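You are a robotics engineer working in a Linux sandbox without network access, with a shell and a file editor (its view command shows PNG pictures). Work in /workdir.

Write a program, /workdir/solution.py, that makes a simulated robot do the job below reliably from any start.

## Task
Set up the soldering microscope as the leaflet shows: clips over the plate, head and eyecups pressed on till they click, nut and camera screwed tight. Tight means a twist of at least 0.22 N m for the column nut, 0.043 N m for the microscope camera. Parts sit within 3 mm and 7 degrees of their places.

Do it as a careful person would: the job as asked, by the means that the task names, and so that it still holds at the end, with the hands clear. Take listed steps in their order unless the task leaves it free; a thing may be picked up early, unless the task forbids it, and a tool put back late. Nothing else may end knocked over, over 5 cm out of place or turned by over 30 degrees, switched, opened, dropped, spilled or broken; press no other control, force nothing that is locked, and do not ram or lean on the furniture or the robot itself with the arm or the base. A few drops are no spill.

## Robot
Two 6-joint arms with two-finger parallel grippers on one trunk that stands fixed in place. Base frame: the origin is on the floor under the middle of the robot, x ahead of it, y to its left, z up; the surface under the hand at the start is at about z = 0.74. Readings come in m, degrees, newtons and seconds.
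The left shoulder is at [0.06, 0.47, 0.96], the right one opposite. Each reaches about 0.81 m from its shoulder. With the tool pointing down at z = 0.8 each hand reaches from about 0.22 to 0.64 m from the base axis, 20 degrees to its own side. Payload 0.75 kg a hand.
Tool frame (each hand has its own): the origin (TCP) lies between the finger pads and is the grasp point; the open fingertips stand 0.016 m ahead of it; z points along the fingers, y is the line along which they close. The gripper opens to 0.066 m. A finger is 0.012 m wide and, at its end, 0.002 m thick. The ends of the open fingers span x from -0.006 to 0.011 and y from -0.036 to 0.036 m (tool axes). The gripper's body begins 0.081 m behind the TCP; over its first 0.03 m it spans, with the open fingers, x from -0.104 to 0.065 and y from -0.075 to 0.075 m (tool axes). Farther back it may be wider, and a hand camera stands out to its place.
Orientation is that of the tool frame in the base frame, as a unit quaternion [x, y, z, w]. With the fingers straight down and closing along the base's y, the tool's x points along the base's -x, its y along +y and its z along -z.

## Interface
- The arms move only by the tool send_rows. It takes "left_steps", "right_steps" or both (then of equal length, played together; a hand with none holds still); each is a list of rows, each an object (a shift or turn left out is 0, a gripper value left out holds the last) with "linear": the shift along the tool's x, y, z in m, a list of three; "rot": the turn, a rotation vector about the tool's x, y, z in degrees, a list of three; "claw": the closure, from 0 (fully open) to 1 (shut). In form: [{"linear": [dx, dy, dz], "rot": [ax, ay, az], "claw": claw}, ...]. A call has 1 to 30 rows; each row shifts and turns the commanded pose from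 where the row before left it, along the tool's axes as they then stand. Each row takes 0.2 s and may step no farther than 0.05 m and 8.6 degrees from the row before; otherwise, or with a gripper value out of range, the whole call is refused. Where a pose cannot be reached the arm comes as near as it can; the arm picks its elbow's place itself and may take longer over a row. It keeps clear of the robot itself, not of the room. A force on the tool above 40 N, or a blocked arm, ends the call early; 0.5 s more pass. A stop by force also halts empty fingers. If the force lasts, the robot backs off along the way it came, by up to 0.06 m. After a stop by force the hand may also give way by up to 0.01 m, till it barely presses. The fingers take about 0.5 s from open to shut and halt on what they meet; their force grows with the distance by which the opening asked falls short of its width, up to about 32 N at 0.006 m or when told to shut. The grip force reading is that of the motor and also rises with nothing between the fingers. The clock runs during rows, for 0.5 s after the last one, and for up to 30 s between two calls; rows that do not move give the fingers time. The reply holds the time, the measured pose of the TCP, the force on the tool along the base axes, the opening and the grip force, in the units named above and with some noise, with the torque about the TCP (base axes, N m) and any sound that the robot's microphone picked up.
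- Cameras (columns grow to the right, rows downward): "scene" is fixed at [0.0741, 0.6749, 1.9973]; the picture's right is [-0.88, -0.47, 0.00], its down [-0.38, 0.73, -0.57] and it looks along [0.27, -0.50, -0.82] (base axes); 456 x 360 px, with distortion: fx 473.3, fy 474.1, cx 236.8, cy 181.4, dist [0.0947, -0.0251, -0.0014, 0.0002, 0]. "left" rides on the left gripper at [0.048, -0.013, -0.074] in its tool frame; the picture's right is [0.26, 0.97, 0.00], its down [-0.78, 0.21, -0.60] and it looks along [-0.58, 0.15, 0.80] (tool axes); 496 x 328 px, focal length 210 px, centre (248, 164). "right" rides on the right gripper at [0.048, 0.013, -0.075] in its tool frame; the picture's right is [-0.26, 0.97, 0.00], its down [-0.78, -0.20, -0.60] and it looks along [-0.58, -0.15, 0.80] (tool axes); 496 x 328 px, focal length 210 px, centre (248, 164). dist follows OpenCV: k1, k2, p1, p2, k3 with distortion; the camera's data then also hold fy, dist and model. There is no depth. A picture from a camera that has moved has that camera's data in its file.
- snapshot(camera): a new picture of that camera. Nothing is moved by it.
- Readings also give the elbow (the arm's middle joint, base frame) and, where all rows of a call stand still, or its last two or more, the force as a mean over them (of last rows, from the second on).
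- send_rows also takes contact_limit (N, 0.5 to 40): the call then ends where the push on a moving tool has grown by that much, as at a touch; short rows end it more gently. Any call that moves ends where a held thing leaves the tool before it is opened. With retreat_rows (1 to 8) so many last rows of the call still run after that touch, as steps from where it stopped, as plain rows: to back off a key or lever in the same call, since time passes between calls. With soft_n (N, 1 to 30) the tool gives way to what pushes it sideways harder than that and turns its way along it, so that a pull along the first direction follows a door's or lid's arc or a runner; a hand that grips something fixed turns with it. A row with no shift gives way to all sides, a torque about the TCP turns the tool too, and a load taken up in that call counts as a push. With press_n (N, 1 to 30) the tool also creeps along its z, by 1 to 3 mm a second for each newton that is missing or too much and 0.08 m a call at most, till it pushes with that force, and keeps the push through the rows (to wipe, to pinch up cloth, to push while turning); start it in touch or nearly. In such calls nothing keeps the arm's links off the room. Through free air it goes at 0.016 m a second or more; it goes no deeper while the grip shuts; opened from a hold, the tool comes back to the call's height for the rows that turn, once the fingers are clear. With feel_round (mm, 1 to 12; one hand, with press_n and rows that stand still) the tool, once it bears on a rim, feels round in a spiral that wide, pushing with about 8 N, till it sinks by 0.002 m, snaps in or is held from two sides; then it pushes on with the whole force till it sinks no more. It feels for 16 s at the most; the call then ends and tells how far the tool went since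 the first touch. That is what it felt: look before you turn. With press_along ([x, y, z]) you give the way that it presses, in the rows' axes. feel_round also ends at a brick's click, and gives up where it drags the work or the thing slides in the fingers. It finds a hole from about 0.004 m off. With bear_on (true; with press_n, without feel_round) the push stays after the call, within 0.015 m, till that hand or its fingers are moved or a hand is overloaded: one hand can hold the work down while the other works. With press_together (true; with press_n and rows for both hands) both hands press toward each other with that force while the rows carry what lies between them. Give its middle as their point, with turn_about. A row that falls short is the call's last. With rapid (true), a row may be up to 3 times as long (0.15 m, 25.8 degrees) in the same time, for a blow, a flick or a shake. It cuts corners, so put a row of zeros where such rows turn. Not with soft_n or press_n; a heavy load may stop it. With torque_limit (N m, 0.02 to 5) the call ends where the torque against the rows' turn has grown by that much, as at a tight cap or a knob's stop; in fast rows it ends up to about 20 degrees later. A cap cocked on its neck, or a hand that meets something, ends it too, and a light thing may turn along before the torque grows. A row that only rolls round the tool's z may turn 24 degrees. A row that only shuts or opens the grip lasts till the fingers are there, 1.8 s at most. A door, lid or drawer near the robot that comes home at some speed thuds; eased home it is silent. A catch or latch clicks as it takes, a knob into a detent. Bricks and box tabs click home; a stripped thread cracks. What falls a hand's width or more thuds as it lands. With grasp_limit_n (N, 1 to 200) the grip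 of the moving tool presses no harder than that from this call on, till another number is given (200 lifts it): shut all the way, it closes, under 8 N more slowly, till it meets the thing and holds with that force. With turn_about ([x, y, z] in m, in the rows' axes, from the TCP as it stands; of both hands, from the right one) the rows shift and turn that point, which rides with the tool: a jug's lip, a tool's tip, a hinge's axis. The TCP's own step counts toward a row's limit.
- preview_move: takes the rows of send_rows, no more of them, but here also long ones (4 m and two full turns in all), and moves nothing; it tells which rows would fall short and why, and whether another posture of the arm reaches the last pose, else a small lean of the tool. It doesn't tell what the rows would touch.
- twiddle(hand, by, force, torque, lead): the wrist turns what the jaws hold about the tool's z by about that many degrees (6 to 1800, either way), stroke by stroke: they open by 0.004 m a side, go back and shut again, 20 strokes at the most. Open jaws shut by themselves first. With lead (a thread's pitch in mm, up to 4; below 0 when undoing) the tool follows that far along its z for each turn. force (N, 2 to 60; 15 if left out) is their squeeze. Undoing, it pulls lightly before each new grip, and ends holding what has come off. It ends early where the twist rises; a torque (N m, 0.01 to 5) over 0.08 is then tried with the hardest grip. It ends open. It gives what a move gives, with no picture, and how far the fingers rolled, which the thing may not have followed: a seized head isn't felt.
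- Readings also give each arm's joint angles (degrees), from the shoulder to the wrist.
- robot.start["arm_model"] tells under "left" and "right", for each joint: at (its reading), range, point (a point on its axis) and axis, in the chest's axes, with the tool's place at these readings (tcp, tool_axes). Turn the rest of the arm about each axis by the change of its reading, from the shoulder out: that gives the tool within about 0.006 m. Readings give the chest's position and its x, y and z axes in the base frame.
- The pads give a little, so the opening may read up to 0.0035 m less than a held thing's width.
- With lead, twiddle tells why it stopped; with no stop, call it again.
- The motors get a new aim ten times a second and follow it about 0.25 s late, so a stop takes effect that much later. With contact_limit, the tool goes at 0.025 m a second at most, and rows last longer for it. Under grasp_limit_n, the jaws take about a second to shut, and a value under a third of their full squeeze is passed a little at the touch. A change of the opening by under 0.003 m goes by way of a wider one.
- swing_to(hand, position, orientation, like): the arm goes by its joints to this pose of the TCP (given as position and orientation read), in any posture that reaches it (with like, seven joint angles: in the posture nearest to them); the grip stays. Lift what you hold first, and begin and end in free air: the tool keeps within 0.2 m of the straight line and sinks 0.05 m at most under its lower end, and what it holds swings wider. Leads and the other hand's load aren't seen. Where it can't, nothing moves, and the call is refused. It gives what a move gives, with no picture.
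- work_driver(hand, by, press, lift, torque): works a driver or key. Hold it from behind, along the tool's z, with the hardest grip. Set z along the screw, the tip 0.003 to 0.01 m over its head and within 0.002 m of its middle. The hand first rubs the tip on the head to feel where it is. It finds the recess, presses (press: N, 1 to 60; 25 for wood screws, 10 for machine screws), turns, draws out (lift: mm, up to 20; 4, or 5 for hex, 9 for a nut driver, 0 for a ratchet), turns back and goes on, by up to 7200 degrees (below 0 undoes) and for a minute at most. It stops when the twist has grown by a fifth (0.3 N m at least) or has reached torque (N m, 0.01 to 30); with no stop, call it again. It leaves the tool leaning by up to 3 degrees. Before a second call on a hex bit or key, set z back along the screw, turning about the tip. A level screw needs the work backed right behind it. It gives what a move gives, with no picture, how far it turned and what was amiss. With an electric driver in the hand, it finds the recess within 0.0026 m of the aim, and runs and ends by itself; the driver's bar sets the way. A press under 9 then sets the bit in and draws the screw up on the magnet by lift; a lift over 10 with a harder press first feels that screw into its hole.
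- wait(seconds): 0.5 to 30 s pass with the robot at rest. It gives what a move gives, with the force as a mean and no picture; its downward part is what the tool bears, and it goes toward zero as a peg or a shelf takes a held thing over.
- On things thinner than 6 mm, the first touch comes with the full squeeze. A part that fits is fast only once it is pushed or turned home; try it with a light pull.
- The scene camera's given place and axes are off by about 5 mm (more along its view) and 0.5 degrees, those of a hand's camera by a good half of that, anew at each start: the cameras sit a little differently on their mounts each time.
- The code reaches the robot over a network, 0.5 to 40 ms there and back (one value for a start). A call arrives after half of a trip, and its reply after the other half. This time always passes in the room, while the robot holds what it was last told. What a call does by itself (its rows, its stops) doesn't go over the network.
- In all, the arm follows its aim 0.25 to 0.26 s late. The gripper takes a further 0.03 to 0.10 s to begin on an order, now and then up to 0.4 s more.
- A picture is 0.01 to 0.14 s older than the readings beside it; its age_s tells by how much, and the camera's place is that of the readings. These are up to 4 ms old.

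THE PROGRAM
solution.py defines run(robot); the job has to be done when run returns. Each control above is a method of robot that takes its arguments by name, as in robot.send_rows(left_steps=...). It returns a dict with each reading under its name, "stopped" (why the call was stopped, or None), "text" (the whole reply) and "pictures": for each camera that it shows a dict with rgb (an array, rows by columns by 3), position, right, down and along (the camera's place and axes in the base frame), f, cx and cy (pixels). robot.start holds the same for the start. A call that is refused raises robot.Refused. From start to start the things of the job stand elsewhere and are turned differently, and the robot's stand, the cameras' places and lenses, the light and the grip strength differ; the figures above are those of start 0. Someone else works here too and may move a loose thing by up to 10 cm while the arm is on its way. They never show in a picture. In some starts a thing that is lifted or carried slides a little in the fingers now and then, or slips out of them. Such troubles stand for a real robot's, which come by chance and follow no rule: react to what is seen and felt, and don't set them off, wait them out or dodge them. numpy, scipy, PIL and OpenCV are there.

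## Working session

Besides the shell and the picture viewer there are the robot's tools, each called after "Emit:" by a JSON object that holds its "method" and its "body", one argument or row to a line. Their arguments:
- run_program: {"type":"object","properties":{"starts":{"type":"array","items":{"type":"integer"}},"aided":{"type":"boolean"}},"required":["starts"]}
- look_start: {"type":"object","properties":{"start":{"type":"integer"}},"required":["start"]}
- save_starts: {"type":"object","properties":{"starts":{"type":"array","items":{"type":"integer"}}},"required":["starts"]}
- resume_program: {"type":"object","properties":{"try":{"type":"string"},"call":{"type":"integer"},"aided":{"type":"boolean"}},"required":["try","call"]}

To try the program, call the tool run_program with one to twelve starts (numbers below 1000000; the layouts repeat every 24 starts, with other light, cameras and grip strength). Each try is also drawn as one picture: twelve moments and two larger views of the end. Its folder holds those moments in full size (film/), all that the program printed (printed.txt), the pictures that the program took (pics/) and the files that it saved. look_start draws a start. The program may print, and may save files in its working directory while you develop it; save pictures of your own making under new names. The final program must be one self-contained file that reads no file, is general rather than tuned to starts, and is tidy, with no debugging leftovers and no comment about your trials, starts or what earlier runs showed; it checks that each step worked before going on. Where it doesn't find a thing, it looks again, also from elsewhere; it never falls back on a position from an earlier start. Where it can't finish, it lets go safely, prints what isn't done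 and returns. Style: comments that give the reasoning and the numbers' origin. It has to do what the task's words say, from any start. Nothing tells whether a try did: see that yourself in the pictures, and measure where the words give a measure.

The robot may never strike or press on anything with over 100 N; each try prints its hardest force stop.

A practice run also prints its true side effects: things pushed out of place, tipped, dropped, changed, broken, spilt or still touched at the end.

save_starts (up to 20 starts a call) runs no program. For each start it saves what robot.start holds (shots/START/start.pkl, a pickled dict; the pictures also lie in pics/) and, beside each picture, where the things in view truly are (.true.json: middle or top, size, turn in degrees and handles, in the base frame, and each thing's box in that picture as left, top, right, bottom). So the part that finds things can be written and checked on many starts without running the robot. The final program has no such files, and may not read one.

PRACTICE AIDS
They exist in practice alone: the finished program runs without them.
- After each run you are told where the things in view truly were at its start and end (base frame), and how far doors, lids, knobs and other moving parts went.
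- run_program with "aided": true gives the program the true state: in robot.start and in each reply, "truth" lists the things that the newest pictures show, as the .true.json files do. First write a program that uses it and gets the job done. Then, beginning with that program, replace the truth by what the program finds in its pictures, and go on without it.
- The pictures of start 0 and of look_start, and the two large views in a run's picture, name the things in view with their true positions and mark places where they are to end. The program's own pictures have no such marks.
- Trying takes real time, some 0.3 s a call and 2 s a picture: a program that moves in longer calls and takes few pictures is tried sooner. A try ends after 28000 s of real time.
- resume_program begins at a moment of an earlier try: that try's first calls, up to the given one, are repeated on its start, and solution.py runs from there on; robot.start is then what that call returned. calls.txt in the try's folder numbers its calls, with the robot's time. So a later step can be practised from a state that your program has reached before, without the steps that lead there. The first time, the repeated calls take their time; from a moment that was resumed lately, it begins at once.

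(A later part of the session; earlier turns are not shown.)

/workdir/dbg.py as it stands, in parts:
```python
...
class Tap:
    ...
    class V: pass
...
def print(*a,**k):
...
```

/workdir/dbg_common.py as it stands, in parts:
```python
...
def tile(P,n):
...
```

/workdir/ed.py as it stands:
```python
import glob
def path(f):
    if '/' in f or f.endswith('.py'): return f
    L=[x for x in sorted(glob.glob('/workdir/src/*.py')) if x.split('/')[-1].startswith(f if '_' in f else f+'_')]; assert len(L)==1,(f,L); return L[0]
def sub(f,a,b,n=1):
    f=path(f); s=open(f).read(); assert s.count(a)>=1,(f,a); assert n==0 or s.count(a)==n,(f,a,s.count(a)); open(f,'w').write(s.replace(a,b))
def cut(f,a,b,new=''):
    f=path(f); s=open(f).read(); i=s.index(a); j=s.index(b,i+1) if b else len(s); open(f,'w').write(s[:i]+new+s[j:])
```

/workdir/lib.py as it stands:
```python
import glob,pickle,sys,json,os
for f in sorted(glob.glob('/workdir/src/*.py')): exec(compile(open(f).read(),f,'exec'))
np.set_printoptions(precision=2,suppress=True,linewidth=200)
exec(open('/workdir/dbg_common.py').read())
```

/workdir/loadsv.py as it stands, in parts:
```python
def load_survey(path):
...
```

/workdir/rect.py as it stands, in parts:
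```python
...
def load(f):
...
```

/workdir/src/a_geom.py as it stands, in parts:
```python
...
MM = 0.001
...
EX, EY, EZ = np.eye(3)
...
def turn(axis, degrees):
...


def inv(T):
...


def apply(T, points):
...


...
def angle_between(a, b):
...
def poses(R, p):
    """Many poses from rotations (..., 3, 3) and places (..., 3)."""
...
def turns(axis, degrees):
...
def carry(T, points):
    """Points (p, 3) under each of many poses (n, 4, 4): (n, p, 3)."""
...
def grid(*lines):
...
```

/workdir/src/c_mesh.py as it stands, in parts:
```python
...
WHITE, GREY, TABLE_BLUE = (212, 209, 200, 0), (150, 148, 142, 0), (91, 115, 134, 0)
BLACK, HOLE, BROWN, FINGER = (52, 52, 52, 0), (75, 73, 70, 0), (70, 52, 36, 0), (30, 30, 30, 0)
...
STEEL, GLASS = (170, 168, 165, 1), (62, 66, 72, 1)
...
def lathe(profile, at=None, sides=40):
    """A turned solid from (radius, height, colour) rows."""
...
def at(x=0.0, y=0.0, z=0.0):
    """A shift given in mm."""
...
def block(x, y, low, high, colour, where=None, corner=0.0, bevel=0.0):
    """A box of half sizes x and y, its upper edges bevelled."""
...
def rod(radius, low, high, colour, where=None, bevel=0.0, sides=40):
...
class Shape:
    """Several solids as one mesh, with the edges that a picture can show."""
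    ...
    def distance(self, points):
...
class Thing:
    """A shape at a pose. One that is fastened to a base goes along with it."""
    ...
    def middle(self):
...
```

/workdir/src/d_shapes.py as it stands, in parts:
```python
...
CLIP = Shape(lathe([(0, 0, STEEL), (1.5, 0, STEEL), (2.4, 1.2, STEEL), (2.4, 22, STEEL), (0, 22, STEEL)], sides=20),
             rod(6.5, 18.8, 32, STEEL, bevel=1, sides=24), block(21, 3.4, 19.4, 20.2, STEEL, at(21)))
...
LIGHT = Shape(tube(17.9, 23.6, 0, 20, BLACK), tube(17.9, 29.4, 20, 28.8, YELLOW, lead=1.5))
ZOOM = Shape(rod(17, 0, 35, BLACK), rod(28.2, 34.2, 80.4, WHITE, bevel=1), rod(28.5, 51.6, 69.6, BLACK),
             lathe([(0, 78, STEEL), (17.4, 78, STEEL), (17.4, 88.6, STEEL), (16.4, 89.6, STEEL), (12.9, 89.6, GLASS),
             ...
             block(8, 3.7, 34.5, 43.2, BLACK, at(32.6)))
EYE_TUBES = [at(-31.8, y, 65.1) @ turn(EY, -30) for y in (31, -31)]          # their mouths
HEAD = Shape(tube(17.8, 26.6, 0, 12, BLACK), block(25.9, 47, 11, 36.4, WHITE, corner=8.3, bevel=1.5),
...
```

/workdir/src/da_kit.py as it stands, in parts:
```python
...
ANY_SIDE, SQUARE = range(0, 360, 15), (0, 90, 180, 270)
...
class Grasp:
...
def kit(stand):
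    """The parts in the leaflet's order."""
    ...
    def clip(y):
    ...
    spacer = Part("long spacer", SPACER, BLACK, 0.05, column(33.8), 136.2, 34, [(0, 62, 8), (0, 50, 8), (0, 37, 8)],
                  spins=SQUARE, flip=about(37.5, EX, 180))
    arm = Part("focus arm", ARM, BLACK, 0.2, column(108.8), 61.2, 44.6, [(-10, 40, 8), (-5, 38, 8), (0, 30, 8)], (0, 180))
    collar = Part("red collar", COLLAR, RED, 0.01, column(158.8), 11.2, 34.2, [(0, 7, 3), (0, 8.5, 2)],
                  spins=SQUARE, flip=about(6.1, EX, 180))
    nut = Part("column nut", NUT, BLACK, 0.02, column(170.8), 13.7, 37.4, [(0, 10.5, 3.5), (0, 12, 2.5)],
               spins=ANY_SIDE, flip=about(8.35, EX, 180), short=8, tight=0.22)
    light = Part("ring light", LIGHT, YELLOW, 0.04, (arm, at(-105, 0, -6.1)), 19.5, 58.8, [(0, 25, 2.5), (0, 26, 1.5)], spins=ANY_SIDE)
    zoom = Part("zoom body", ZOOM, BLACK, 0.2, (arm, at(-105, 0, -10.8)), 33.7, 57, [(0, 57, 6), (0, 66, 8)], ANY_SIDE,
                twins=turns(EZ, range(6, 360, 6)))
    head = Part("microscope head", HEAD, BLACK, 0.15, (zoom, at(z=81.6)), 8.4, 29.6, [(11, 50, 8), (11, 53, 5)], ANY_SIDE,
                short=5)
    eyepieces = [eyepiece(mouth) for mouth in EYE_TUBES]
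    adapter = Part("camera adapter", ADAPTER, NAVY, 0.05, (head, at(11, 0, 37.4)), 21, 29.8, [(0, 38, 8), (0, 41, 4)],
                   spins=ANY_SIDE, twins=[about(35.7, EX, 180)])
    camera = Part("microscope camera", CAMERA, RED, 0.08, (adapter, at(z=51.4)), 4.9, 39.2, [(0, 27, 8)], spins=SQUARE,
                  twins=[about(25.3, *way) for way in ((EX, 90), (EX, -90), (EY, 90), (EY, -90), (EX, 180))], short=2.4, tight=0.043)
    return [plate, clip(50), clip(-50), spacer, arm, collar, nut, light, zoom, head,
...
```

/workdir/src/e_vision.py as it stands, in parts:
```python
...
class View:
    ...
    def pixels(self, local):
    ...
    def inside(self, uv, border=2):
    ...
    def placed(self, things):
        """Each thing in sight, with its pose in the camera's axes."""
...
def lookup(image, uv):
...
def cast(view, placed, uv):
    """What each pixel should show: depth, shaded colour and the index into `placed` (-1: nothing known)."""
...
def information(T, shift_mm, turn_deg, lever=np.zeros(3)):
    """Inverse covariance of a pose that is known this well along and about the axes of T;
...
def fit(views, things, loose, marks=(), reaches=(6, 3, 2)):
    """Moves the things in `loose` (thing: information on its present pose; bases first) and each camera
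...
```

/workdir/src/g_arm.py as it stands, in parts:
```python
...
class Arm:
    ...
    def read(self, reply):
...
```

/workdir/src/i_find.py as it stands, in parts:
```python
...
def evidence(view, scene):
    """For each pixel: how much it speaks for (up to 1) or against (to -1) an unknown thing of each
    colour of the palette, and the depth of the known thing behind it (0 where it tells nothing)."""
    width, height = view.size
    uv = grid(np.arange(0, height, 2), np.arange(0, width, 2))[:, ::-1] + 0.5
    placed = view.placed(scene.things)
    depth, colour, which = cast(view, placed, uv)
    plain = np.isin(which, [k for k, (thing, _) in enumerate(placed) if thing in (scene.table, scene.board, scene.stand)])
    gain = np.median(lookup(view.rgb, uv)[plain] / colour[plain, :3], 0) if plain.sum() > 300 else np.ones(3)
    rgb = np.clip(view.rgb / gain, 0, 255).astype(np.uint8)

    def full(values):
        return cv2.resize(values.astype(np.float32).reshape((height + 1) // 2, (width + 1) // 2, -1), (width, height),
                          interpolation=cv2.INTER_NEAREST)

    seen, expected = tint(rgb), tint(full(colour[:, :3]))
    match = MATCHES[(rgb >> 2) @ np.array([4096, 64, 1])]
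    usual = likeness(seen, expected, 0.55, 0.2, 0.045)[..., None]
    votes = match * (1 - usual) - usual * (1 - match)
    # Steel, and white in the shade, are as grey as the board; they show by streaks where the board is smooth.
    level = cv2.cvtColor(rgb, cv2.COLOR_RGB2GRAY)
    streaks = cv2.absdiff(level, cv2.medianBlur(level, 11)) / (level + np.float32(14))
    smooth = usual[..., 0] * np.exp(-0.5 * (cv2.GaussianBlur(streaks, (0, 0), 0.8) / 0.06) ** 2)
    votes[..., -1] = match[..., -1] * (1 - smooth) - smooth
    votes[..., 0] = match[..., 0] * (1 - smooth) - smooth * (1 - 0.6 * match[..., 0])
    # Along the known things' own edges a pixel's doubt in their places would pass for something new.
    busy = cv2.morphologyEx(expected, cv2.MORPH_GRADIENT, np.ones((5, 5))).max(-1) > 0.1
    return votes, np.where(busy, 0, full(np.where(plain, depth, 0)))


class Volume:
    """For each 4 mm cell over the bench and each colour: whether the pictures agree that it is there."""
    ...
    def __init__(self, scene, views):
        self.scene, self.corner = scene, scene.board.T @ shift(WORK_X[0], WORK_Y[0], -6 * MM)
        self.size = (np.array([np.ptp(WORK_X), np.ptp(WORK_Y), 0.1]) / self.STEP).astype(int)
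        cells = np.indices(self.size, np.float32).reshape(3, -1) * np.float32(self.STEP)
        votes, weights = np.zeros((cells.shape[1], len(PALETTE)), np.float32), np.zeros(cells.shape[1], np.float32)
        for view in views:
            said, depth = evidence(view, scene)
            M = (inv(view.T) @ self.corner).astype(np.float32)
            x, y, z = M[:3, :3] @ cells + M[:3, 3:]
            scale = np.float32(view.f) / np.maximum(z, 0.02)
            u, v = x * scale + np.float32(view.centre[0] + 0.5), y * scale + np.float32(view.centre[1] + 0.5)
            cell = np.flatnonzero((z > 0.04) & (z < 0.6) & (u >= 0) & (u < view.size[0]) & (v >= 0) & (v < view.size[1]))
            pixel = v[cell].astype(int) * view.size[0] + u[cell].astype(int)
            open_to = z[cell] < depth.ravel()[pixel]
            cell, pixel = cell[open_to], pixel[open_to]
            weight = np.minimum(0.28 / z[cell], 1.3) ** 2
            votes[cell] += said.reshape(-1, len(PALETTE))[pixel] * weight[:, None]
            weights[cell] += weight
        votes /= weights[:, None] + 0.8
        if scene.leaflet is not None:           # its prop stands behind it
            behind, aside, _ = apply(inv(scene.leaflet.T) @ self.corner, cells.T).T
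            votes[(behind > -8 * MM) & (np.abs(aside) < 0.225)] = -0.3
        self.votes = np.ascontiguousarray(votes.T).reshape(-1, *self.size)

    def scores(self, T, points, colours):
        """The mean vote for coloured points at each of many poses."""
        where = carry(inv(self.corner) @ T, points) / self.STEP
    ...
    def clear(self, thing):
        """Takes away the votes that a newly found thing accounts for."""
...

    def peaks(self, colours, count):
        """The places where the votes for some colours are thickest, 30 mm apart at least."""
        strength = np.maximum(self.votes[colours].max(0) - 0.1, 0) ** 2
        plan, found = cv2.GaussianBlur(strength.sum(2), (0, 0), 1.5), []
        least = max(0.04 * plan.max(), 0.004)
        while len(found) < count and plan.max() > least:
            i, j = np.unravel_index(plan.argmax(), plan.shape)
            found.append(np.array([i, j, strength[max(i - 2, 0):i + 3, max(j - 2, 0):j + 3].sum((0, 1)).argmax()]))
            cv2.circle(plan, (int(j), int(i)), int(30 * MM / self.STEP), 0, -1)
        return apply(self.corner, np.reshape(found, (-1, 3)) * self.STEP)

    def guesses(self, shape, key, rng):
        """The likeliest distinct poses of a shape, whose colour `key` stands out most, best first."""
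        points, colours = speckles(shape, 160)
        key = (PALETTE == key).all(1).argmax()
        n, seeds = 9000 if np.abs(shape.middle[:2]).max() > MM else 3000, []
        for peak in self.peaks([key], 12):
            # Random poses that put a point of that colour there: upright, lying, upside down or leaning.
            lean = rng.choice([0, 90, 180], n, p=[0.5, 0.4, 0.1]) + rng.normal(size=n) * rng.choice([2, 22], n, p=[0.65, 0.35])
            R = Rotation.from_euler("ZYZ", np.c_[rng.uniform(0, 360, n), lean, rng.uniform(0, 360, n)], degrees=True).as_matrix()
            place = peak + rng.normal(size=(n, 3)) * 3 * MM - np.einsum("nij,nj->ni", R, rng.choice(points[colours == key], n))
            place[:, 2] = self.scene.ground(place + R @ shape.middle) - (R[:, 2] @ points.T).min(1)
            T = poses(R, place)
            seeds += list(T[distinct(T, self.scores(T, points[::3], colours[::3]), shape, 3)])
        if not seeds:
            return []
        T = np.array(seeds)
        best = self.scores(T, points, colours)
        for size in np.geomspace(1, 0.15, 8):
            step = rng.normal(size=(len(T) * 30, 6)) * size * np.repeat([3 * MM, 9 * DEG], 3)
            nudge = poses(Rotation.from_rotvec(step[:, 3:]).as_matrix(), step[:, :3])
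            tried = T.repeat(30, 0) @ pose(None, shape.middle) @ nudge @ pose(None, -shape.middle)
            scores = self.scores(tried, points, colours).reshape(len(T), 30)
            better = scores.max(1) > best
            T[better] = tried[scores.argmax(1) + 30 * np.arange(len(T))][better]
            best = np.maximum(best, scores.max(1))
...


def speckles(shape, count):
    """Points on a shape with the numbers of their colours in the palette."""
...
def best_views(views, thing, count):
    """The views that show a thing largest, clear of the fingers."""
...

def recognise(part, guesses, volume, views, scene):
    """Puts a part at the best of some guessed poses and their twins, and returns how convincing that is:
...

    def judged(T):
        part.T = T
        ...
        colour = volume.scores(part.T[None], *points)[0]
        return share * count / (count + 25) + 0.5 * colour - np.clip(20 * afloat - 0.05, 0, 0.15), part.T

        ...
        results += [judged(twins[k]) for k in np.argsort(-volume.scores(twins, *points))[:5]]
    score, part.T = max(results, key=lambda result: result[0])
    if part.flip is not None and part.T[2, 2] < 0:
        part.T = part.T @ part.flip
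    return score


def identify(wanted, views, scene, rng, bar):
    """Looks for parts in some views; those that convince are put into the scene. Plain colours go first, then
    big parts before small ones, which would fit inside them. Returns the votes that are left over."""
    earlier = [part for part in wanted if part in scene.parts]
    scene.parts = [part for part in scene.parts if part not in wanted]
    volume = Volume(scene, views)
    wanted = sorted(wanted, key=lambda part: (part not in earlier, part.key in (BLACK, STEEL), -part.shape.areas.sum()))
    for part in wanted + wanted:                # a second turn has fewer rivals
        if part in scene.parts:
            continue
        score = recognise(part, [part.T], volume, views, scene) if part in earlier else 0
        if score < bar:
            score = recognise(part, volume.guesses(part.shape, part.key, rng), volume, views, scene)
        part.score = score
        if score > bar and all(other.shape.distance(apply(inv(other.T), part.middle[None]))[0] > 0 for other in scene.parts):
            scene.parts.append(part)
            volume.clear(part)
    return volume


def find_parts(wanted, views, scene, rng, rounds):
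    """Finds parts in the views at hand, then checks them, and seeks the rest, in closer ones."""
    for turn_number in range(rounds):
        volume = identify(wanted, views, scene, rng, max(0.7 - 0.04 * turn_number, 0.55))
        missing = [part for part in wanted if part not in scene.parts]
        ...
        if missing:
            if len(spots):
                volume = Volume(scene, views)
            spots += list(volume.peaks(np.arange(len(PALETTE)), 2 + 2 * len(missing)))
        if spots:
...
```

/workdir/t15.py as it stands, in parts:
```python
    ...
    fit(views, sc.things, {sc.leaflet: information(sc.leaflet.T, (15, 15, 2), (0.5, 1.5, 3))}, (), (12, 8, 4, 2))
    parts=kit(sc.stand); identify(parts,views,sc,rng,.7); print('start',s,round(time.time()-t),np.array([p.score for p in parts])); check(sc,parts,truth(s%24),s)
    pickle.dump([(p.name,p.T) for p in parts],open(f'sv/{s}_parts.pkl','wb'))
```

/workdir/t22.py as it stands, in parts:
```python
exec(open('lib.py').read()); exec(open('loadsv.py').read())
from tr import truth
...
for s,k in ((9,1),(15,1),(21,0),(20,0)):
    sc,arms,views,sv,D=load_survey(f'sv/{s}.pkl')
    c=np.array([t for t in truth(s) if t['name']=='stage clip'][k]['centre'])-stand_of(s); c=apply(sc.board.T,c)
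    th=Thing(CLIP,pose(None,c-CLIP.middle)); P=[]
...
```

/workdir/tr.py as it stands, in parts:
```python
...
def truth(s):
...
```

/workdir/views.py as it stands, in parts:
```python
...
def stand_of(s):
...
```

View /workdir/v/a.png

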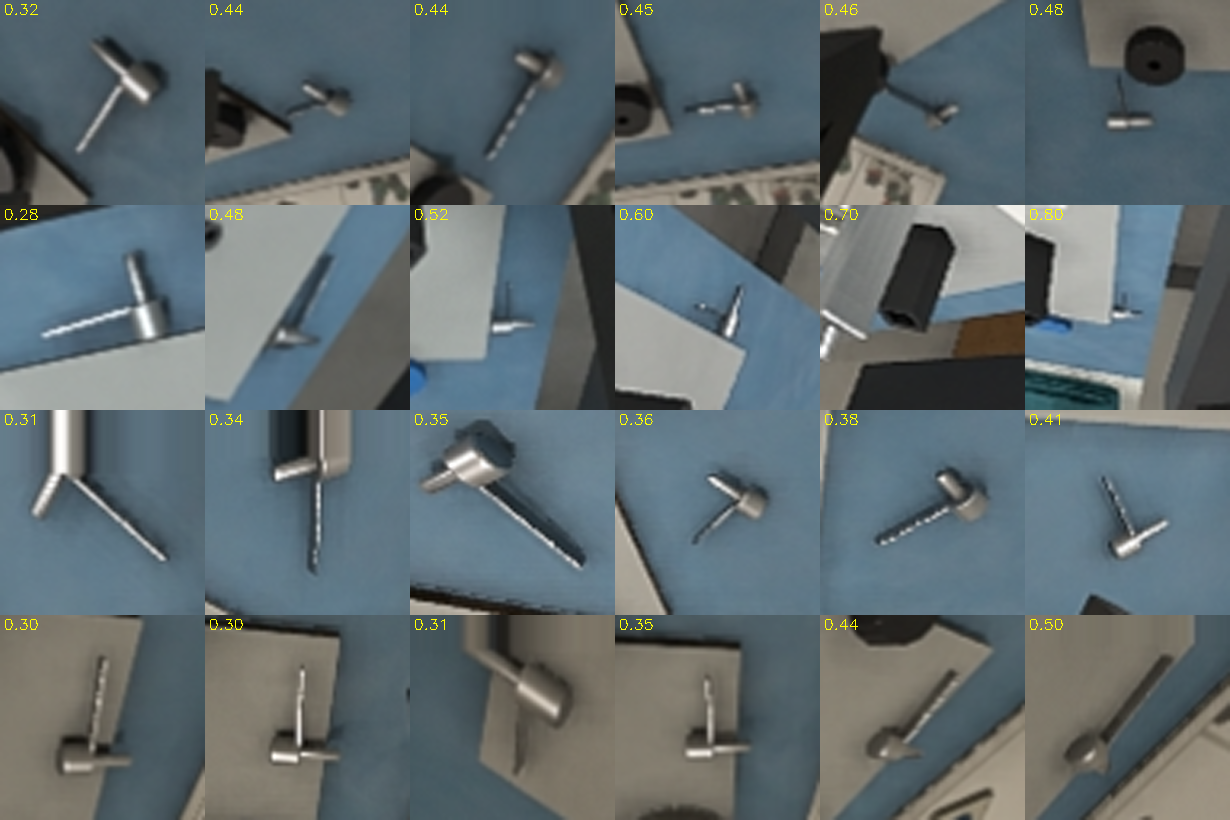

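```bash
cd /workdir; cat > t23.py <<'EOF'
exec(open('lib.py').read()); exec(open('loadsv.py').read())
from tr import truth
rows=[]
for s,k in ((9,1),(15,1),(21,0),(20,0)):
    sc,arms,views,sv,D=load_survey(f'sv/{s}.pkl')
    fit(views, sc.things, {sc.leaflet: information(sc.leaflet.T, (15, 15, 2), (0.5, 1.5, 3))}, (), (12, 8, 4, 2))
    c=np.array([t for t in truth(s) if t['name']=='stage clip'][k]['centre'])-stand_of(s); c=apply(sc.board.T,c)
    parts=kit(sc.stand); vol=Volume(sc,views)
    for p,(n,T) in zip(parts,pickle.load(open(f'sv/{s}_parts.pkl','rb'))):
        p.T=T
        if p.shape is not CLIP: vol.clear(p)
    P=vol.peaks([7],30); d=np.linalg.norm(P-c,axis=1); print(s,len(P),'rank',d.argmin(),(P[d.argmin()]-c)/MM)
    S=np.maximum(vol.votes[7]-.1,0)**2; plan=S.sum(2)
    im=cv2.cvtColor((255*np.clip(vol.votes[7].max(2),0,1)).astype('u1'),cv2.COLOR_GRAY2BGR); im=cv2.resize(im,None,fx=2,fy=2,interpolation=0)
    ij=apply(inv(vol.corner),c)/vol.STEP; cv2.circle(im,(int(ij[1]*2),int(ij[0]*2)),16,(0,0,255),1)
    for n,q in enumerate(apply(inv(vol.corner),P[:12])/vol.STEP): cv2.putText(im,str(n),(int(q[1]*2)+6,int(q[0]*2)),0,.35,(0,255,255),1)
    rows.append(im)
cv2.imwrite('v/a.png',tile(rows,2))
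EOF
python t23.py
```

```text
9 30 rank 16 [ 6.83 16.08  1.  ]
15 30 rank 6 [ 3. 18.  1.]
21 30 rank 16 [-6. 18.  5.]
20 30 rank 22 [-5.16 14.94 -3.  ]
```

View /workdir/v/a.png

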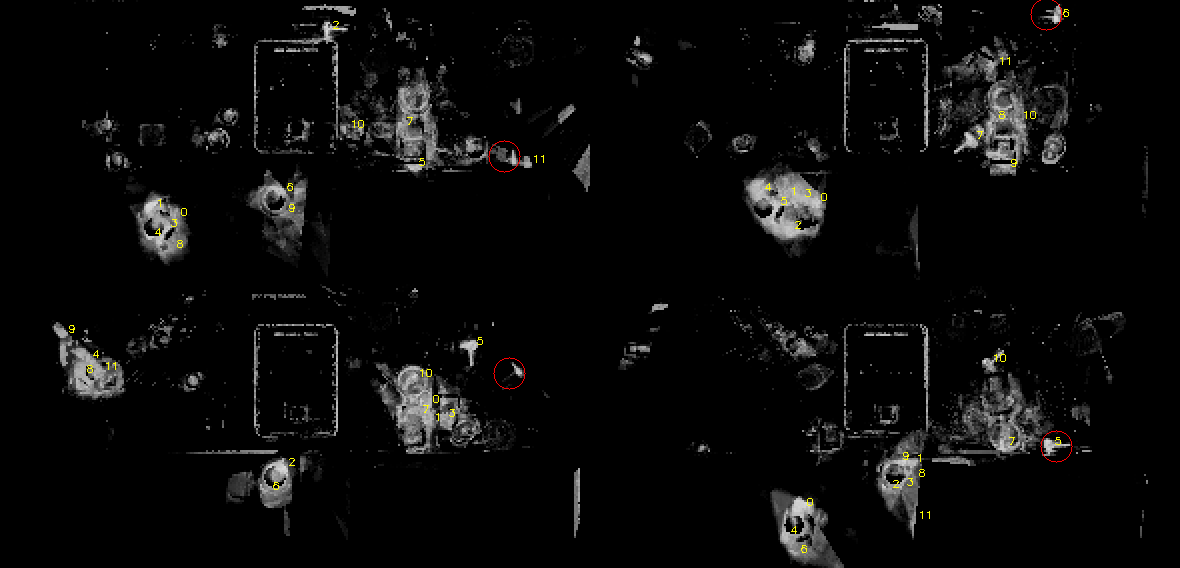

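```bash
cd /workdir; cat > e.py <<'EOF'
from ed import *
cut('i_f','def identify','def find_parts','''def identify(wanted, views, scene, rng, bar):
    """Looks for parts in some views; those that convince are put into the scene. Plain colours go first, then
    big parts before small ones, which would fit inside them. Big parts leave ghosts in the votes round them, which
    would drown the small clips; so those, and what was missed, get fresh votes."""
    earlier = [part for part in wanted if part in scene.parts]
    scene.parts = [part for part in scene.parts if part not in wanted]
    wanted = sorted(wanted, key=lambda part: (part not in earlier, part.key in (BLACK, STEEL), -part.shape.areas.sum()))
    for batch in ([part for part in wanted if part.shape is not CLIP], wanted):
        batch = [part for part in batch if part not in scene.parts]
        volume = Volume(scene, views) if batch else None
        for part in batch:
            score = recognise(part, [part.T], volume, views, scene) if part in earlier else 0
            if score < bar:
                score = recognise(part, volume.guesses(part.shape, part.key, rng), volume, views, scene)
            part.score = score
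            if score > bar and all(other.shape.distance(apply(inv(other.T), part.middle[None]))[0] > 0 for other in scene.parts):
                scene.parts.append(part)
                volume.clear(part)


''')
sub('i_f','volume = identify(wanted','identify(wanted')
sub('i_f','''            if len(spots):
                volume = Volume(scene, views)
            spots += list(volume.peaks(''','''            spots += list(Volume(scene, views).peaks(''')
sub('i_f','def peaks(self, colours, count):','def peaks(self, colours, count, height=0.1):')
sub('i_f','self.votes[colours].max(0) - 0.1','self.votes[colours, :, :, :int(height / self.STEP)].max(0) - 0.1')
sub('i_f','self.peaks([key], 12)','self.peaks([key], 12, 2 * shape.radius + 8 * MM)')
EOF
python e.py;  (python t15.py 9 15 21 > /tmp/a.txt 2>&1 & python t15.py 0 4 17 20 > /tmp/b.txt 2>&1; wait); cat /tmp/a.txt /tmp/b.txt
```

```text
start 9 72 [1.01 0.95 0.81 1.02 0.94 1.   0.82 0.95 0.91 0.96 0.91 0.88 0.84 0.83 0.77 0.93]
start 15 72 [1.2  0.97 0.62 1.12 0.95 0.94 0.87 0.97 0.97 0.96 1.05 0.95 0.93 0.82 0.94 0.99]
   stage clip False 0.62 err 28.3 tilt 95 90
   zoom body True 0.97 err 11.5 tilt 89 90
start 21 72 [1.11 1.03 0.68 1.08 1.   0.99 0.84 0.98 0.97 0.89 1.   0.79 0.82 0.51 0.87 0.73]
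   stage clip True 1.03 err 2.3 tilt 83 90
   stage clip False 0.68 err 182.7 tilt 17 90
   eyecup False 0.51 err 5.6 tilt 23 29
start 0 71 [1.04 1.   1.06 0.94 0.93 0.91 0.82 0.95 0.94 0.88 0.98 0.96 0.77 0.79 0.89 0.97]
   stage clip True 1.0 err 2.0 tilt 99 90
start 4 69 [1.09 1.07 1.03 1.09 1.   1.01 0.89 0.97 0.91 0.98 1.04 1.01 0.95 0.87 0.92 1.04]
   stage clip True 1.07 err 2.0 tilt 82 90
   column nut True 0.89 err 1.7 tilt 8 0
start 17 72 [1.02 0.91 0.84 1.09 1.01 0.91 0.76 0.95 0.78 0.81 0.93 0.92 0.79 0.82 0.86 0.82]
   stage clip True 0.91 err 1.8 tilt 102 90
   column nut True 0.76 err 1.9 tilt 8 0
   eyecup True 0.82 err 418.8 tilt 26 0
start 20 59 [1.03 0.97 0.91 1.09 0.92 1.   0.72 0.87 1.02 1.   0.93 0.89 0.9  0.94 0.93 0.99]
```

```bash
cd /workdir; cat > t23.py <<'EOF'
exec(open('lib.py').read()); exec(open('loadsv.py').read())
from tr import truth
rows=[]
for s,k in ((15,1),(21,0)):
    sc,arms,views,sv,D=load_survey(f'sv/{s}.pkl'); rng=np.random.default_rng(0)
    fit(views, sc.things, {sc.leaflet: information(sc.leaflet.T, (15, 15, 2), (0.5, 1.5, 3))}, (), (12, 8, 4, 2))
    c=np.array([t for t in truth(s) if t['name']=='stage clip'][k]['centre'])-stand_of(s); c=apply(sc.board.T,c)
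    parts=kit(sc.stand)
    for p,(n,T) in zip(parts,pickle.load(open(f'sv/{s}_parts.pkl','rb'))):
        p.T=T
        if p.shape is not CLIP: sc.parts.append(p)
    vol=Volume(sc,views); p=parts[1]
    P=vol.peaks([7],30,.06); d=np.linalg.norm(P-c,axis=1); print(s,len(P),'rank',d.argmin(),(P[d.argmin()]-c)/MM)
    G=vol.guesses(CLIP,STEEL,rng); pts=speckles(CLIP,700)
    for T in G:
        p.T=T; a=np.linalg.norm(p.middle-c)/MM; v0=vol.scores(T[None],*pts)[0]; p.twins=[]; sco=recognise(p,[T],vol,views,sc)
        print(f'  {a:.0f} vol {v0:.2f} -> {sco:.2f} {np.linalg.norm(p.middle-c)/MM:.0f} tilt {angle_between(p.T[:3,2],EZ):.0f} leaf {angle_between(p.T[:3,0],EZ):.0f} vol {vol.scores(p.T[None],*pts)[0]:.2f}')
EOF
python t23.py
```

```text
15 30 rank 1 [ 7. 18.  1.]
  307 vol 0.58 -> 0.98 308 tilt 89 leaf 92 vol 0.55
  310 vol 0.56 -> 0.78 312 tilt 78 leaf 98 vol 0.52
  286 vol 0.39 -> 0.64 286 tilt 81 leaf 24 vol 0.35
  29 vol 0.33 -> 0.58 28 tilt 96 leaf 12 vol 0.25
  267 vol 0.32 -> 0.32 271 tilt 78 leaf 20 vol 0.25
  31 vol 0.30 -> 0.41 29 tilt 89 leaf 4 vol 0.27
  275 vol 0.30 -> 0.42 280 tilt 92 leaf 2 vol 0.23
  272 vol 0.30 -> 0.20 270 tilt 92 leaf 154 vol 0.21
21 30 rank 3 [-6. 18.  5.]
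  92 vol 0.60 -> 1.00 91 tilt 86 leaf 93 vol 0.56
  85 vol 0.54 -> 0.86 86 tilt 81 leaf 94 vol 0.49
  89 vol 0.47 -> 0.69 89 tilt 151 leaf 113 vol 0.43
  208 vol 0.39 -> 0.61 209 tilt 60 leaf 31 vol 0.37
  199 vol 0.40 -> 0.56 199 tilt 72 leaf 19 vol 0.35
  208 vol 0.39 -> 0.64 208 tilt 154 leaf 116 vol 0.37
  110 vol 0.39 -> 0.59 108 tilt 59 leaf 93 vol 0.35
  212 vol 0.37 -> 0.52 218 tilt 102 leaf 13 vol 0.28
  195 vol 0.36 -> 0.34 197 tilt 148 leaf 120 vol 0.24
  205 vol 0.35 -> 0.67 208 tilt 15 leaf 104 vol 0.30
```

```bash
cd /workdir; cat > e.py <<'EOF'
from ed import *
sub('i_f','''            R = Rotation.from_euler("ZYZ", np.c_[rng.uniform(0, 360, n), lean, rng.uniform(0, 360, n)], degrees=True).as_matrix()
''','''            spin = np.where(rng.random(n) < 0.7, rng.choice([90, 270], n), rng.uniform(0, 360, n))     # mostly on a flank
            R = Rotation.from_euler("ZYZ", np.c_[rng.uniform(0, 360, n), lean, spin], degrees=True).as_matrix()
''')
sub('i_f',"rng.choice([0, 90, 180], n, p=[0.5, 0.4, 0.1])","rng.choice([0, 90, 180], n, p=[0.35, 0.55, 0.1])")
EOF
python e.py; python t23.py
```

```text
15 30 rank 1 [ 7. 18.  1.]
  308 vol 0.58 -> 0.97 308 tilt 88 leaf 92 vol 0.55
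  310 vol 0.56 -> 0.83 313 tilt 93 leaf 93 vol 0.48
  292 vol 0.46 -> 0.56 293 tilt 100 leaf 78 vol 0.30
  30 vol 0.35 -> 0.64 28 tilt 97 leaf 10 vol 0.30
  281 vol 0.31 -> 0.32 275 tilt 133 leaf 133 vol 0.28
  269 vol 0.32 -> 0.41 269 tilt 121 leaf 33 vol 0.14
  274 vol 0.31 -> 0.27 272 tilt 62 leaf 124 vol 0.22
  28 vol 0.30 -> 0.40 24 tilt 109 leaf 21 vol 0.16
  255 vol 0.27 -> 0.42 259 tilt 168 leaf 85 vol 0.23
21 30 rank 3 [-6. 18.  5.]
  92 vol 0.60 -> 1.01 91 tilt 86 leaf 92 vol 0.56
  86 vol 0.54 -> 0.80 87 tilt 84 leaf 100 vol 0.51
  87 vol 0.45 -> 0.70 86 tilt 126 leaf 107 vol 0.45
  203 vol 0.39 -> 0.46 205 tilt 92 leaf 18 vol 0.27
  208 vol 0.39 -> 0.67 208 tilt 159 leaf 111 vol 0.38
  203 vol 0.38 -> 0.69 205 tilt 163 leaf 107 vol 0.35
  192 vol 0.35 -> 0.50 192 tilt 163 leaf 105 vol 0.27
  205 vol 0.35 -> 0.52 207 tilt 3 leaf 88 vol 0.26
  779 vol 0.31 -> 0.31 783 tilt 114 leaf 107 vol 0.13
  786 vol 0.30 -> 0.31 791 tilt 56 leaf 90 vol 0.23
```

```bash
cd /workdir; cat > t24.py <<'EOF'
exec(open('lib.py').read()); exec(open('loadsv.py').read())
from tr import truth
rows=[]
for s,k in ((15,1),(21,0),(9,1),(21,1)):
    sc,arms,views,sv,D=load_survey(f'sv/{s}.pkl'); rng=np.random.default_rng(0)
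    c=np.array([t for t in truth(s) if t['name']=='stage clip'][k]['centre'])-stand_of(s); c=apply(sc.board.T,c)
    parts=kit(sc.stand)
    for p,(n,T) in zip(parts,pickle.load(open(f'sv/{s}_parts.pkl','rb'))):
        p.T=T
        if p.shape is not CLIP: sc.parts.append(p)
    vol=Volume(sc,views); p=parts[1]; pts=speckles(CLIP,700)
    T=turns(EZ,range(0,360,5))[:,None]@turn(EY,90)@turns(EZ,[90,270]); T=T.reshape(-1,4,4); T[:,:3,3]=c-T[:,:3,:3]@[.0178,0,.016]
    T=(poses(np.eye(3),grid([-.002,0,.002],[-.002,0,.002],[0,.002]))[:,None]@T).reshape(-1,4,4)
    S=vol.scores(T,*pts); T=T[S.argmax()]; p.twins=[]; sco=recognise(p,[T],vol,views,sc); print(s,S.max(),sco,np.linalg.norm(p.middle-c)/MM)
    i,j,_=(apply(inv(vol.corner),c)/vol.STEP).astype(int); V=np.pad(vol.votes[7],((12,12),(12,12),(0,0)))[i:i+24,j:j+24]
    rows+=[cv2.cvtColor(cv2.resize((127+127*V[...,z]).astype('u1'),None,fx=7,fy=7,interpolation=0),cv2.COLOR_GRAY2BGR) for z in range(7)]
cv2.imwrite('v/a.png',tile(rows,7))
EOF
python t24.py
```

```text
15 0.2654662 0.7709171184513204 1.7861011573853178
21 0.18979512 0.882780211675962 1.4517551149211314
9 0.22855906 0.7335219030692186 2.5637940980826612
21 0.5831311 0.9796101998777916 1.851113366210779
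```

View /workdir/v/a.png

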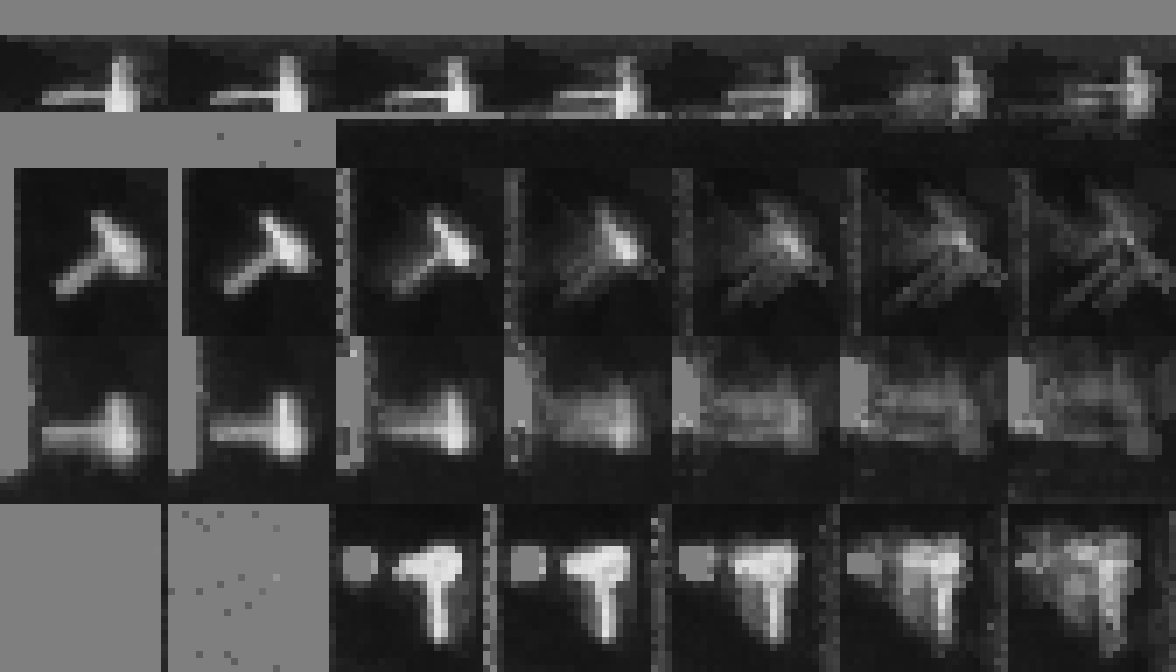

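```bash
cd /workdir; cat > e.py <<'EOF'
from ed import *
sub('i_f','''        self.votes = np.ascontiguousarray(votes.T).reshape(-1, *self.size)
''','''        self.votes = np.ascontiguousarray(votes.T).reshape(-1, *self.size)
        # Steel shows thinner than it is, while ghosts are thick; so it counts by how it stands out from what is round it.
        self.votes[-1] -= 0.5 * cv2.GaussianBlur(self.votes[-1], (0, 0), 2.5) * (weights / (weights + 0.8)).reshape(self.size)
''')
EOF
python e.py; sed -i 's/((15,1),(21,0))/((15,1),(21,0),(9,1))/; s/for T in G:/for T in G[:6]:/' t23.py; python t23.py
```

```text
15 30 rank 0 [ 7. 18.  5.]
  308 vol 0.58 -> 0.96 308 tilt 84 leaf 92 vol 0.54
  311 vol 0.55 -> 0.84 311 tilt 74 leaf 97 vol 0.54
  3 vol 0.42 -> 0.84 2 tilt 89 leaf 95 vol 0.32
  27 vol 0.38 -> 0.46 26 tilt 106 leaf 22 vol 0.33
  8 vol 0.34 -> 0.56 8 tilt 102 leaf 87 vol 0.14
  280 vol 0.30 -> 0.33 278 tilt 115 leaf 27 vol 0.30
21 30 rank 2 [-6. 18.  5.]
  91 vol 0.60 -> 1.03 91 tilt 83 leaf 92 vol 0.55
  86 vol 0.53 -> 0.82 87 tilt 85 leaf 101 vol 0.50
  89 vol 0.48 -> 0.63 89 tilt 152 leaf 116 vol 0.41
  106 vol 0.48 -> 0.79 108 tilt 95 leaf 104 vol 0.47
  208 vol 0.39 -> 0.55 205 tilt 81 leaf 9 vol 0.37
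  199 vol 0.39 -> 0.54 198 tilt 73 leaf 19 vol 0.35
9 30 rank 3 [ 6.83 16.08  1.  ]
  423 vol 0.59 -> 0.99 424 tilt 89 leaf 93 vol 0.55
  427 vol 0.51 -> 0.81 428 tilt 85 leaf 99 vol 0.50
  425 vol 0.45 -> 0.63 426 tilt 158 leaf 102 vol 0.37
  429 vol 0.45 -> 0.57 430 tilt 84 leaf 92 vol 0.45
  597 vol 0.36 -> 0.36 595 tilt 31 leaf 67 vol 0.29
  605 vol 0.33 -> 0.30 604 tilt 5 leaf 94 vol 0.18
```

```bash
cd /workdir; sed -i 's/^    i,j,_=/    print("  z",T[2,3]-.74,p.T[2,3]-.74,"now",vol.scores(p.T[None],*pts), [round(float(vol.scores(T[None],pts[0][m],pts[1][m])[0]),2) for m in (pts[0][:,0]>.007,pts[0][:,2]<.018,(pts[0][:,0]<.007)\&(pts[0][:,2]>.018))], set(pts[1]))\n    i,j,_=/' t24.py; python t24.py
```

```text
15 0.34049457 0.8060295888397329 1.7861011573853178
  z 0.007000000000000006 0.006205195351494552 now [0.31] [0.31, 0.35, 0.36] {np.int64(7)}
21 0.31486878 0.9334201376244929 1.3896034645524618
  z 0.007000000000000006 0.006452849670109062 now [0.31] [0.18, 0.46, 0.36] {np.int64(7)}
9 0.3049965 0.7658009623601045 2.5637940980826612
  z 0.007000000000000006 0.0074205520161528815 now [0.25] [0.2, 0.43, 0.34] {np.int64(7)}
21 0.58568347 0.979638899514251 1.851113366210779
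  z 0.015000000000000013 0.011189962245584328 now [0.56] [0.59, 0.64, 0.56] {np.int64(7)}
```

```bash
cd /workdir; cat > e.py <<'EOF'
from ed import *
sub('i_f','''    votes[..., -1] = match[..., -1] * (1 - smooth) - smooth
''','''    mirrored = np.maximum(match[..., -1], 0.85 * (1 - match[..., 1:5].max(-1)))         # steel also mirrors the blue table
    votes[..., -1] = mirrored * (1 - smooth) - smooth
''')
EOF
python e.py; python t24.py | grep -v "  z"; sed -i 's/if p.shape is not CLIP: sc.parts.append(p)/if p is not parts[2]: sc.parts.append(p)/' t23.py; python t23.py
```

```text
15 0.511614 0.9339802776837607 2.2046454142880854
21 0.5539113 1.0535995246737397 1.3415018232227574
9 0.48317906 0.9188151660071051 0.8809748332418255
21 0.5904701 0.9820081841440728 1.851113366210779
15 30 rank 3 [  3. -14.   1.]
  1 vol 0.57 -> 0.97 2 tilt 90 leaf 94 vol 0.53
  7 vol 0.49 -> 0.53 8 tilt 96 leaf 89 vol 0.17
  7 vol 0.51 -> 0.89 3 tilt 106 leaf 95 vol 0.50
  28 vol 0.47 -> 0.38 24 tilt 108 leaf 18 vol 0.32
  603 vol 0.38 -> 0.45 608 tilt 76 leaf 86 vol 0.25
  590 vol 0.37 -> 0.56 597 tilt 111 leaf 107 vol 0.23
21 30 rank 9 [10. -6. -3.]
  1 vol 0.60 -> 1.05 1 tilt 90 leaf 95 vol 0.53
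  8 vol 0.53 -> 0.90 6 tilt 90 leaf 95 vol 0.46
  3 vol 0.53 -> 1.04 1 tilt 97 leaf 97 vol 0.54
  205 vol 0.44 -> 0.54 208 tilt 76 leaf 21 vol 0.27
  198 vol 0.40 -> 0.59 197 tilt 75 leaf 16 vol 0.37
  205 vol 0.38 -> 0.57 207 tilt 177 leaf 93 vol 0.33
9 30 rank 10 [  3.13 -11.97  -3.  ]
  2 vol 0.51 -> 0.90 2 tilt 86 leaf 92 vol 0.45
  7 vol 0.48 -> 0.88 7 tilt 98 leaf 94 vol 0.42
  597 vol 0.37 -> 0.33 594 tilt 56 leaf 61 vol 0.22
  605 vol 0.35 -> 0.28 604 tilt 17 leaf 92 vol 0.27
  602 vol 0.34 -> 0.27 600 tilt 27 leaf 106 vol 0.23
  595 vol 0.32 -> 0.28 593 tilt 97 leaf 172 vol 0.28
```

```bash
cd /workdir; cat > e.py <<'EOF'
from ed import *
cut('d_sh','ZOOM = Shape(','EYE_TUBES','''BARREL = (rod(17, 0, 35, BLACK), rod(28.2, 34.2, 80.4, WHITE, bevel=1), rod(28.5, 51.6, 69.6, BLACK),
          lathe([(0, 78, STEEL), (17.4, 78, STEEL), (17.4, 88.6, STEEL), (16.4, 89.6, STEEL), (12.9, 89.6, GLASS), (0, 89.6, GLASS)]))
ZOOM, KEYLESS = Shape(*BARREL, block(8, 3.7, 34.5, 43.2, BLACK, at(32.6))), Shape(*BARREL)
''')
sub('da_''kit','''[(0, 57, 6), (0, 66, 8)], ANY_SIDE,
                twins=turns(EZ, range(6, 360, 6)))''','''[(0, 57, 6), (0, 66, 8)], ANY_SIDE)''')
sub('i_f','def recognise(','''def key_direction(zoom, views, others):
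    """The zoom body's pose, turned so that its small black key lies where the pictures are dark and should not be."""
    tried = zoom.T @ turns(EZ, range(0, 360, 3))
    points, votes = carry(tried, grid((33, 36, 39), (-2, 2), (37, 41)) * MM).reshape(-1, 3), 0
    for view in best_views(views, zoom, 8):
        local = apply(inv(view.T), points)
        uv = view.pixels(local).clip(0, view.size)
        depth, colour, _ = cast(view, view.placed(others + [Thing(KEYLESS, zoom.T)]), uv)
        expected = colour[:, :3].mean(1)
        shown = view.inside(uv) & (depth > local[:, 2]) & (expected > 70)
        votes += shown * np.clip((0.42 - lookup(view.rgb, uv).mean(1) / np.maximum(expected, 1)) / 0.15, -1, 1)
    votes = np.reshape(votes + np.zeros(len(points)), (len(tried), -1)).sum(1)
    return tried[votes.argmax()]


def recognise(''')
sub('i_f','''    score, part.T = max(results, key=lambda result: result[0])
    if part.flip''','''    score, part.T = max(results, key=lambda result: result[0])
    if score > 0.35 and part.shape is ZOOM:
        score, part.T = judged(key_direction(part, views, others))
    if part.flip''')
sub('i_f','''        return share * count / (count + 25) + 0.5 * colour - np.clip(20 * afloat - 0.05, 0, 0.15), part.T''','''        doubt = np.clip(20 * afloat - 0.05, 0, 0.15) + 0.1 * (part.key is STEEL)            # any streak passes for steel
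        return share * count / (count + 25) + 0.5 * colour - doubt, part.T''')
sub('i_f','''    return tried[votes.argmax()]''','''    zoom.votes=votes
    return tried[votes.argmax()]''')
EOF
python e.py; sed -i "s/; check(sc,parts,truth(s%24),s)/; check(sc,parts,truth(s%24),s); V=parts[8].votes; k=V.argmax(); print('   key',V[k].round(1),np.roll(V,-k)[12:-12].max().round(1))/" t15.py; (python t15.py 9 15 21 > /tmp/a.txt 2>&1 & python t15.py 0 4 17 20 > /tmp/b.txt 2>&1; wait); cat /tmp/a.txt /tmp/b.txt
```

```text
start 9 65 [1.02 0.87 0.86 1.01 0.94 0.99 0.81 0.94 0.9  0.95 0.94 0.92 0.84 0.86 0.83 0.94]
   stage clip True 0.86 err 3.2 tilt 84 90
   key 6.5 -4.8
start 15 66 [1.19 0.86 0.86 1.12 0.95 0.94 0.85 0.96 0.99 1.   1.04 0.99 0.94 0.84 0.99 1.02]
   key 30.1 7.3
start 21 68 [1.1  0.92 0.94 1.08 1.01 0.99 0.85 0.99 0.97 0.88 0.98 0.79 0.81 0.53 0.89 0.74]
   stage clip True 0.92 err 2.2 tilt 83 90
   eyecup False 0.53 err 5.7 tilt 23 29
   key 15.9 -13.0
start 0 63 [1.03 0.94 0.96 0.94 0.93 0.92 0.84 0.95 0.93 0.88 0.97 0.96 0.76 0.75 0.94 0.98]
   key 12.0 -17.8
start 4 57 [1.08 1.02 0.91 1.08 1.   1.01 0.88 0.96 0.91 0.97 1.04 1.03 0.95 0.88 0.98 1.06]
   column nut True 0.88 err 1.8 tilt 10 0
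   key 51.2 -14.4
start 17 72 [1.03 0.81 0.76 1.09 1.01 0.91 0.78 0.94 0.76 0.81 0.92 0.91 0.78 0.81 0.91 0.92]
   stage clip True 0.81 err 1.9 tilt 104 90
   eyecup True 0.81 err 419.0 tilt 26 0
   key 28.4 0.2
start 20 60 [1.06 0.89 0.82 1.06 0.92 1.   0.73 0.87 1.01 1.   0.94 0.89 0.94 0.88 1.   0.97]
   key 41.8 -12.7
```

```bash
cd /workdir; sed -i '/zoom.votes=votes/d' src/i_find.py; sed -i "s/; V=parts\[8\].votes.*$//" t15.py; (python t17.py 9 15 21 > /tmp/a.txt 2>&1 & python t17.py 0 4 17 20 > /tmp/b.txt 2>&1; wait); cat /tmp/a.txt /tmp/b.txt
```

```text
start 9
   e plate 2s l 1.9 lean 0;   ge clip 6s l 3.1 lean -90 > l 5.6 lean -40;   ge clip 21s l 6.1 lean 90 > r 4.2 lean 90 > r 3.5 lean -90 > r 3.3 lean -90;    spacer 0s l 2.2 lean 30;   cus arm 0s l 1.1 lean 20;    collar 0s l 1.7 lean -10;   umn nut 1s l 0.5 lean 10;   g light 1s l 1.1 lean 0;   om body 0s r 8.2 lean 45;   pe head 0s r 2.4 lean 30;   yepiece 0s r 1.2 lean -10;   yepiece 1s r 0.2 lean 0;   eyecup 0s r 6.5 lean 40;   eyecup 0s r 0.2 lean 0;   adapter 1s r 2.4 lean 30;    camera 0s r 2.2 lean -30;
start 15
   e plate 1s l 1.9 lean 0;   ge clip 3s l 6.7 lean -90 > l 6.4 lean 50;   ge clip 5s l 19.0 lean -50 > l 0.1 lean 0;    spacer 0s l 2.3 lean 30;   cus arm 0s l 0.0 lean 0;    collar 0s l 0.8 lean 0;   umn nut 1s l 0.1 lean 0;   g light 1s l 1.1 lean 0;   om body 0s NONE;   pe head 0s r 3.4 lean 30;   yepiece 1s l 1.1 lean 20;   yepiece 0s r 2.8 lean 50;   eyecup 1s l 1.6 lean 30;   eyecup 0s l 3.3 lean 10;   adapter 0s r 3.9 lean -45;    camera 0s r 3.1 lean 45;
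start 21
   e plate 1s l 2.3 lean 0;   ge clip 0s l 4.6 lean 45;   ge clip 8s l 9.0 lean 60 > r 0.1 lean 0;    spacer 0s l 2.3 lean 30;   cus arm 0s l 2.5 lean 30;    collar 0s l 2.8 lean -20;   umn nut 1s l 1.2 lean 20;   g light 1s l 1.1 lean 0;   om body 6s r 4.4 lean -40 > r 0.6 lean 10;   pe head 0s r 1.0 lean 10;   yepiece 1s r 0.3 lean 0;   yepiece 5s r 4.7 lean 135 > r 3.3 lean -50;   eyecup 0s l 7.0 lean 40;   eyecup 1s r 0.5 lean 0;   adapter 0s r 1.2 lean 20;    camera 0s r 5.0 lean 40;
start 0
   e plate 1s l 6.8 lean -30;   ge clip 0s l 7.8 lean -50;   ge clip 6s l 10.4 lean 50 > r 0.1 lean 0;    spacer 3s l 0.0 lean 0 > r 2.1 lean 30;   cus arm 9s l 1.5 lean 20 > l 1.7 lean 30 > l 1.7 lean -20 > r 4.3 lean -30;    collar 0s r 2.3 lean 20;   umn nut 0s l 4.2 lean 50;   g light 0s l 4.6 lean -30;   om body 0s r 3.0 lean -30;   pe head 0s r 0.0 lean 0;   yepiece 1s r 0.2 lean 0;   yepiece 0s r 2.6 lean -40;   eyecup 0s r 2.8 lean 30;   eyecup 0s r 1.7 lean 20;   adapter 1s r 0.4 lean 10;    camera 0s r 0.6 lean 10;
start 4
   e plate 1s l 3.1 lean 0;   ge clip 5s l 3.7 lean 90 > l 4.3 lean 45;   ge clip 9s l 8.0 lean -50 > r 0.1 lean 0;    spacer 0s l 4.7 lean 40;   cus arm 0s l 2.6 lean 30;    collar 4s r 0.1 lean 0 > r 2.8 lean -20;   umn nut 1s l 1.2 lean 20;   g light 1s l 1.1 lean 0;   om body 1s r 0.5 lean 0;   pe head 0s r 0.6 lean 10;   yepiece 1s r 0.3 lean 0;   yepiece 1s r 0.2 lean 0;   eyecup 1s r 0.3 lean 0;   eyecup 0s r 5.3 lean 50;   adapter 0s r 8.3 lean 50;    camera 0s r 2.8 lean 45;
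start 17
   e plate 1s l 2.3 lean 0;   ge clip 0s NONE;   ge clip 13s l 3.5 lean -90 > l 6.3 lean -50 > r 0.1 lean 0;    spacer 0s l 2.9 lean 45;   cus arm 0s l 2.4 lean -30;    collar 0s r 4.0 lean -20;   umn nut 0s l 1.4 lean -20;   g light 1s l 1.1 lean 0;   om body 4s r 6.5 lean 120 > r 4.1 lean 60;   pe head 0s r 0.7 lean 10;   yepiece 0s r 0.3 lean 0;   yepiece 1s r 0.2 lean 0;   eyecup 1s r 0.5 lean 0;   eyecup 1s l 9.2 lean 60;   adapter 1s r 1.2 lean 20;    camera 0s r 1.5 lean -20;
start 20
   e plate 2s r 1.9 lean 0;   ge clip 0s l 6.8 lean 60;   ge clip 8s r 6.3 lean -40 > r 0.1 lean 0;    spacer 0s r 2.3 lean 30;   cus arm 0s r 2.7 lean -20;    collar 0s r 1.3 lean 0;   umn nut 4s l 0.2 lean 0 > r 0.0 lean 0;   g light 0s l 7.7 lean -50;   om body 0s r 1.5 lean 10;   pe head 0s r 2.0 lean 30;   yepiece 1s r 0.2 lean 0;   yepiece 0s r 3.0 lean -45;   eyecup 1s r 0.2 lean 0;   eyecup 0s r 3.9 lean 10;   adapter 1s r 0.0 lean 0;    camera 0s r 0.0 lean 0;
```

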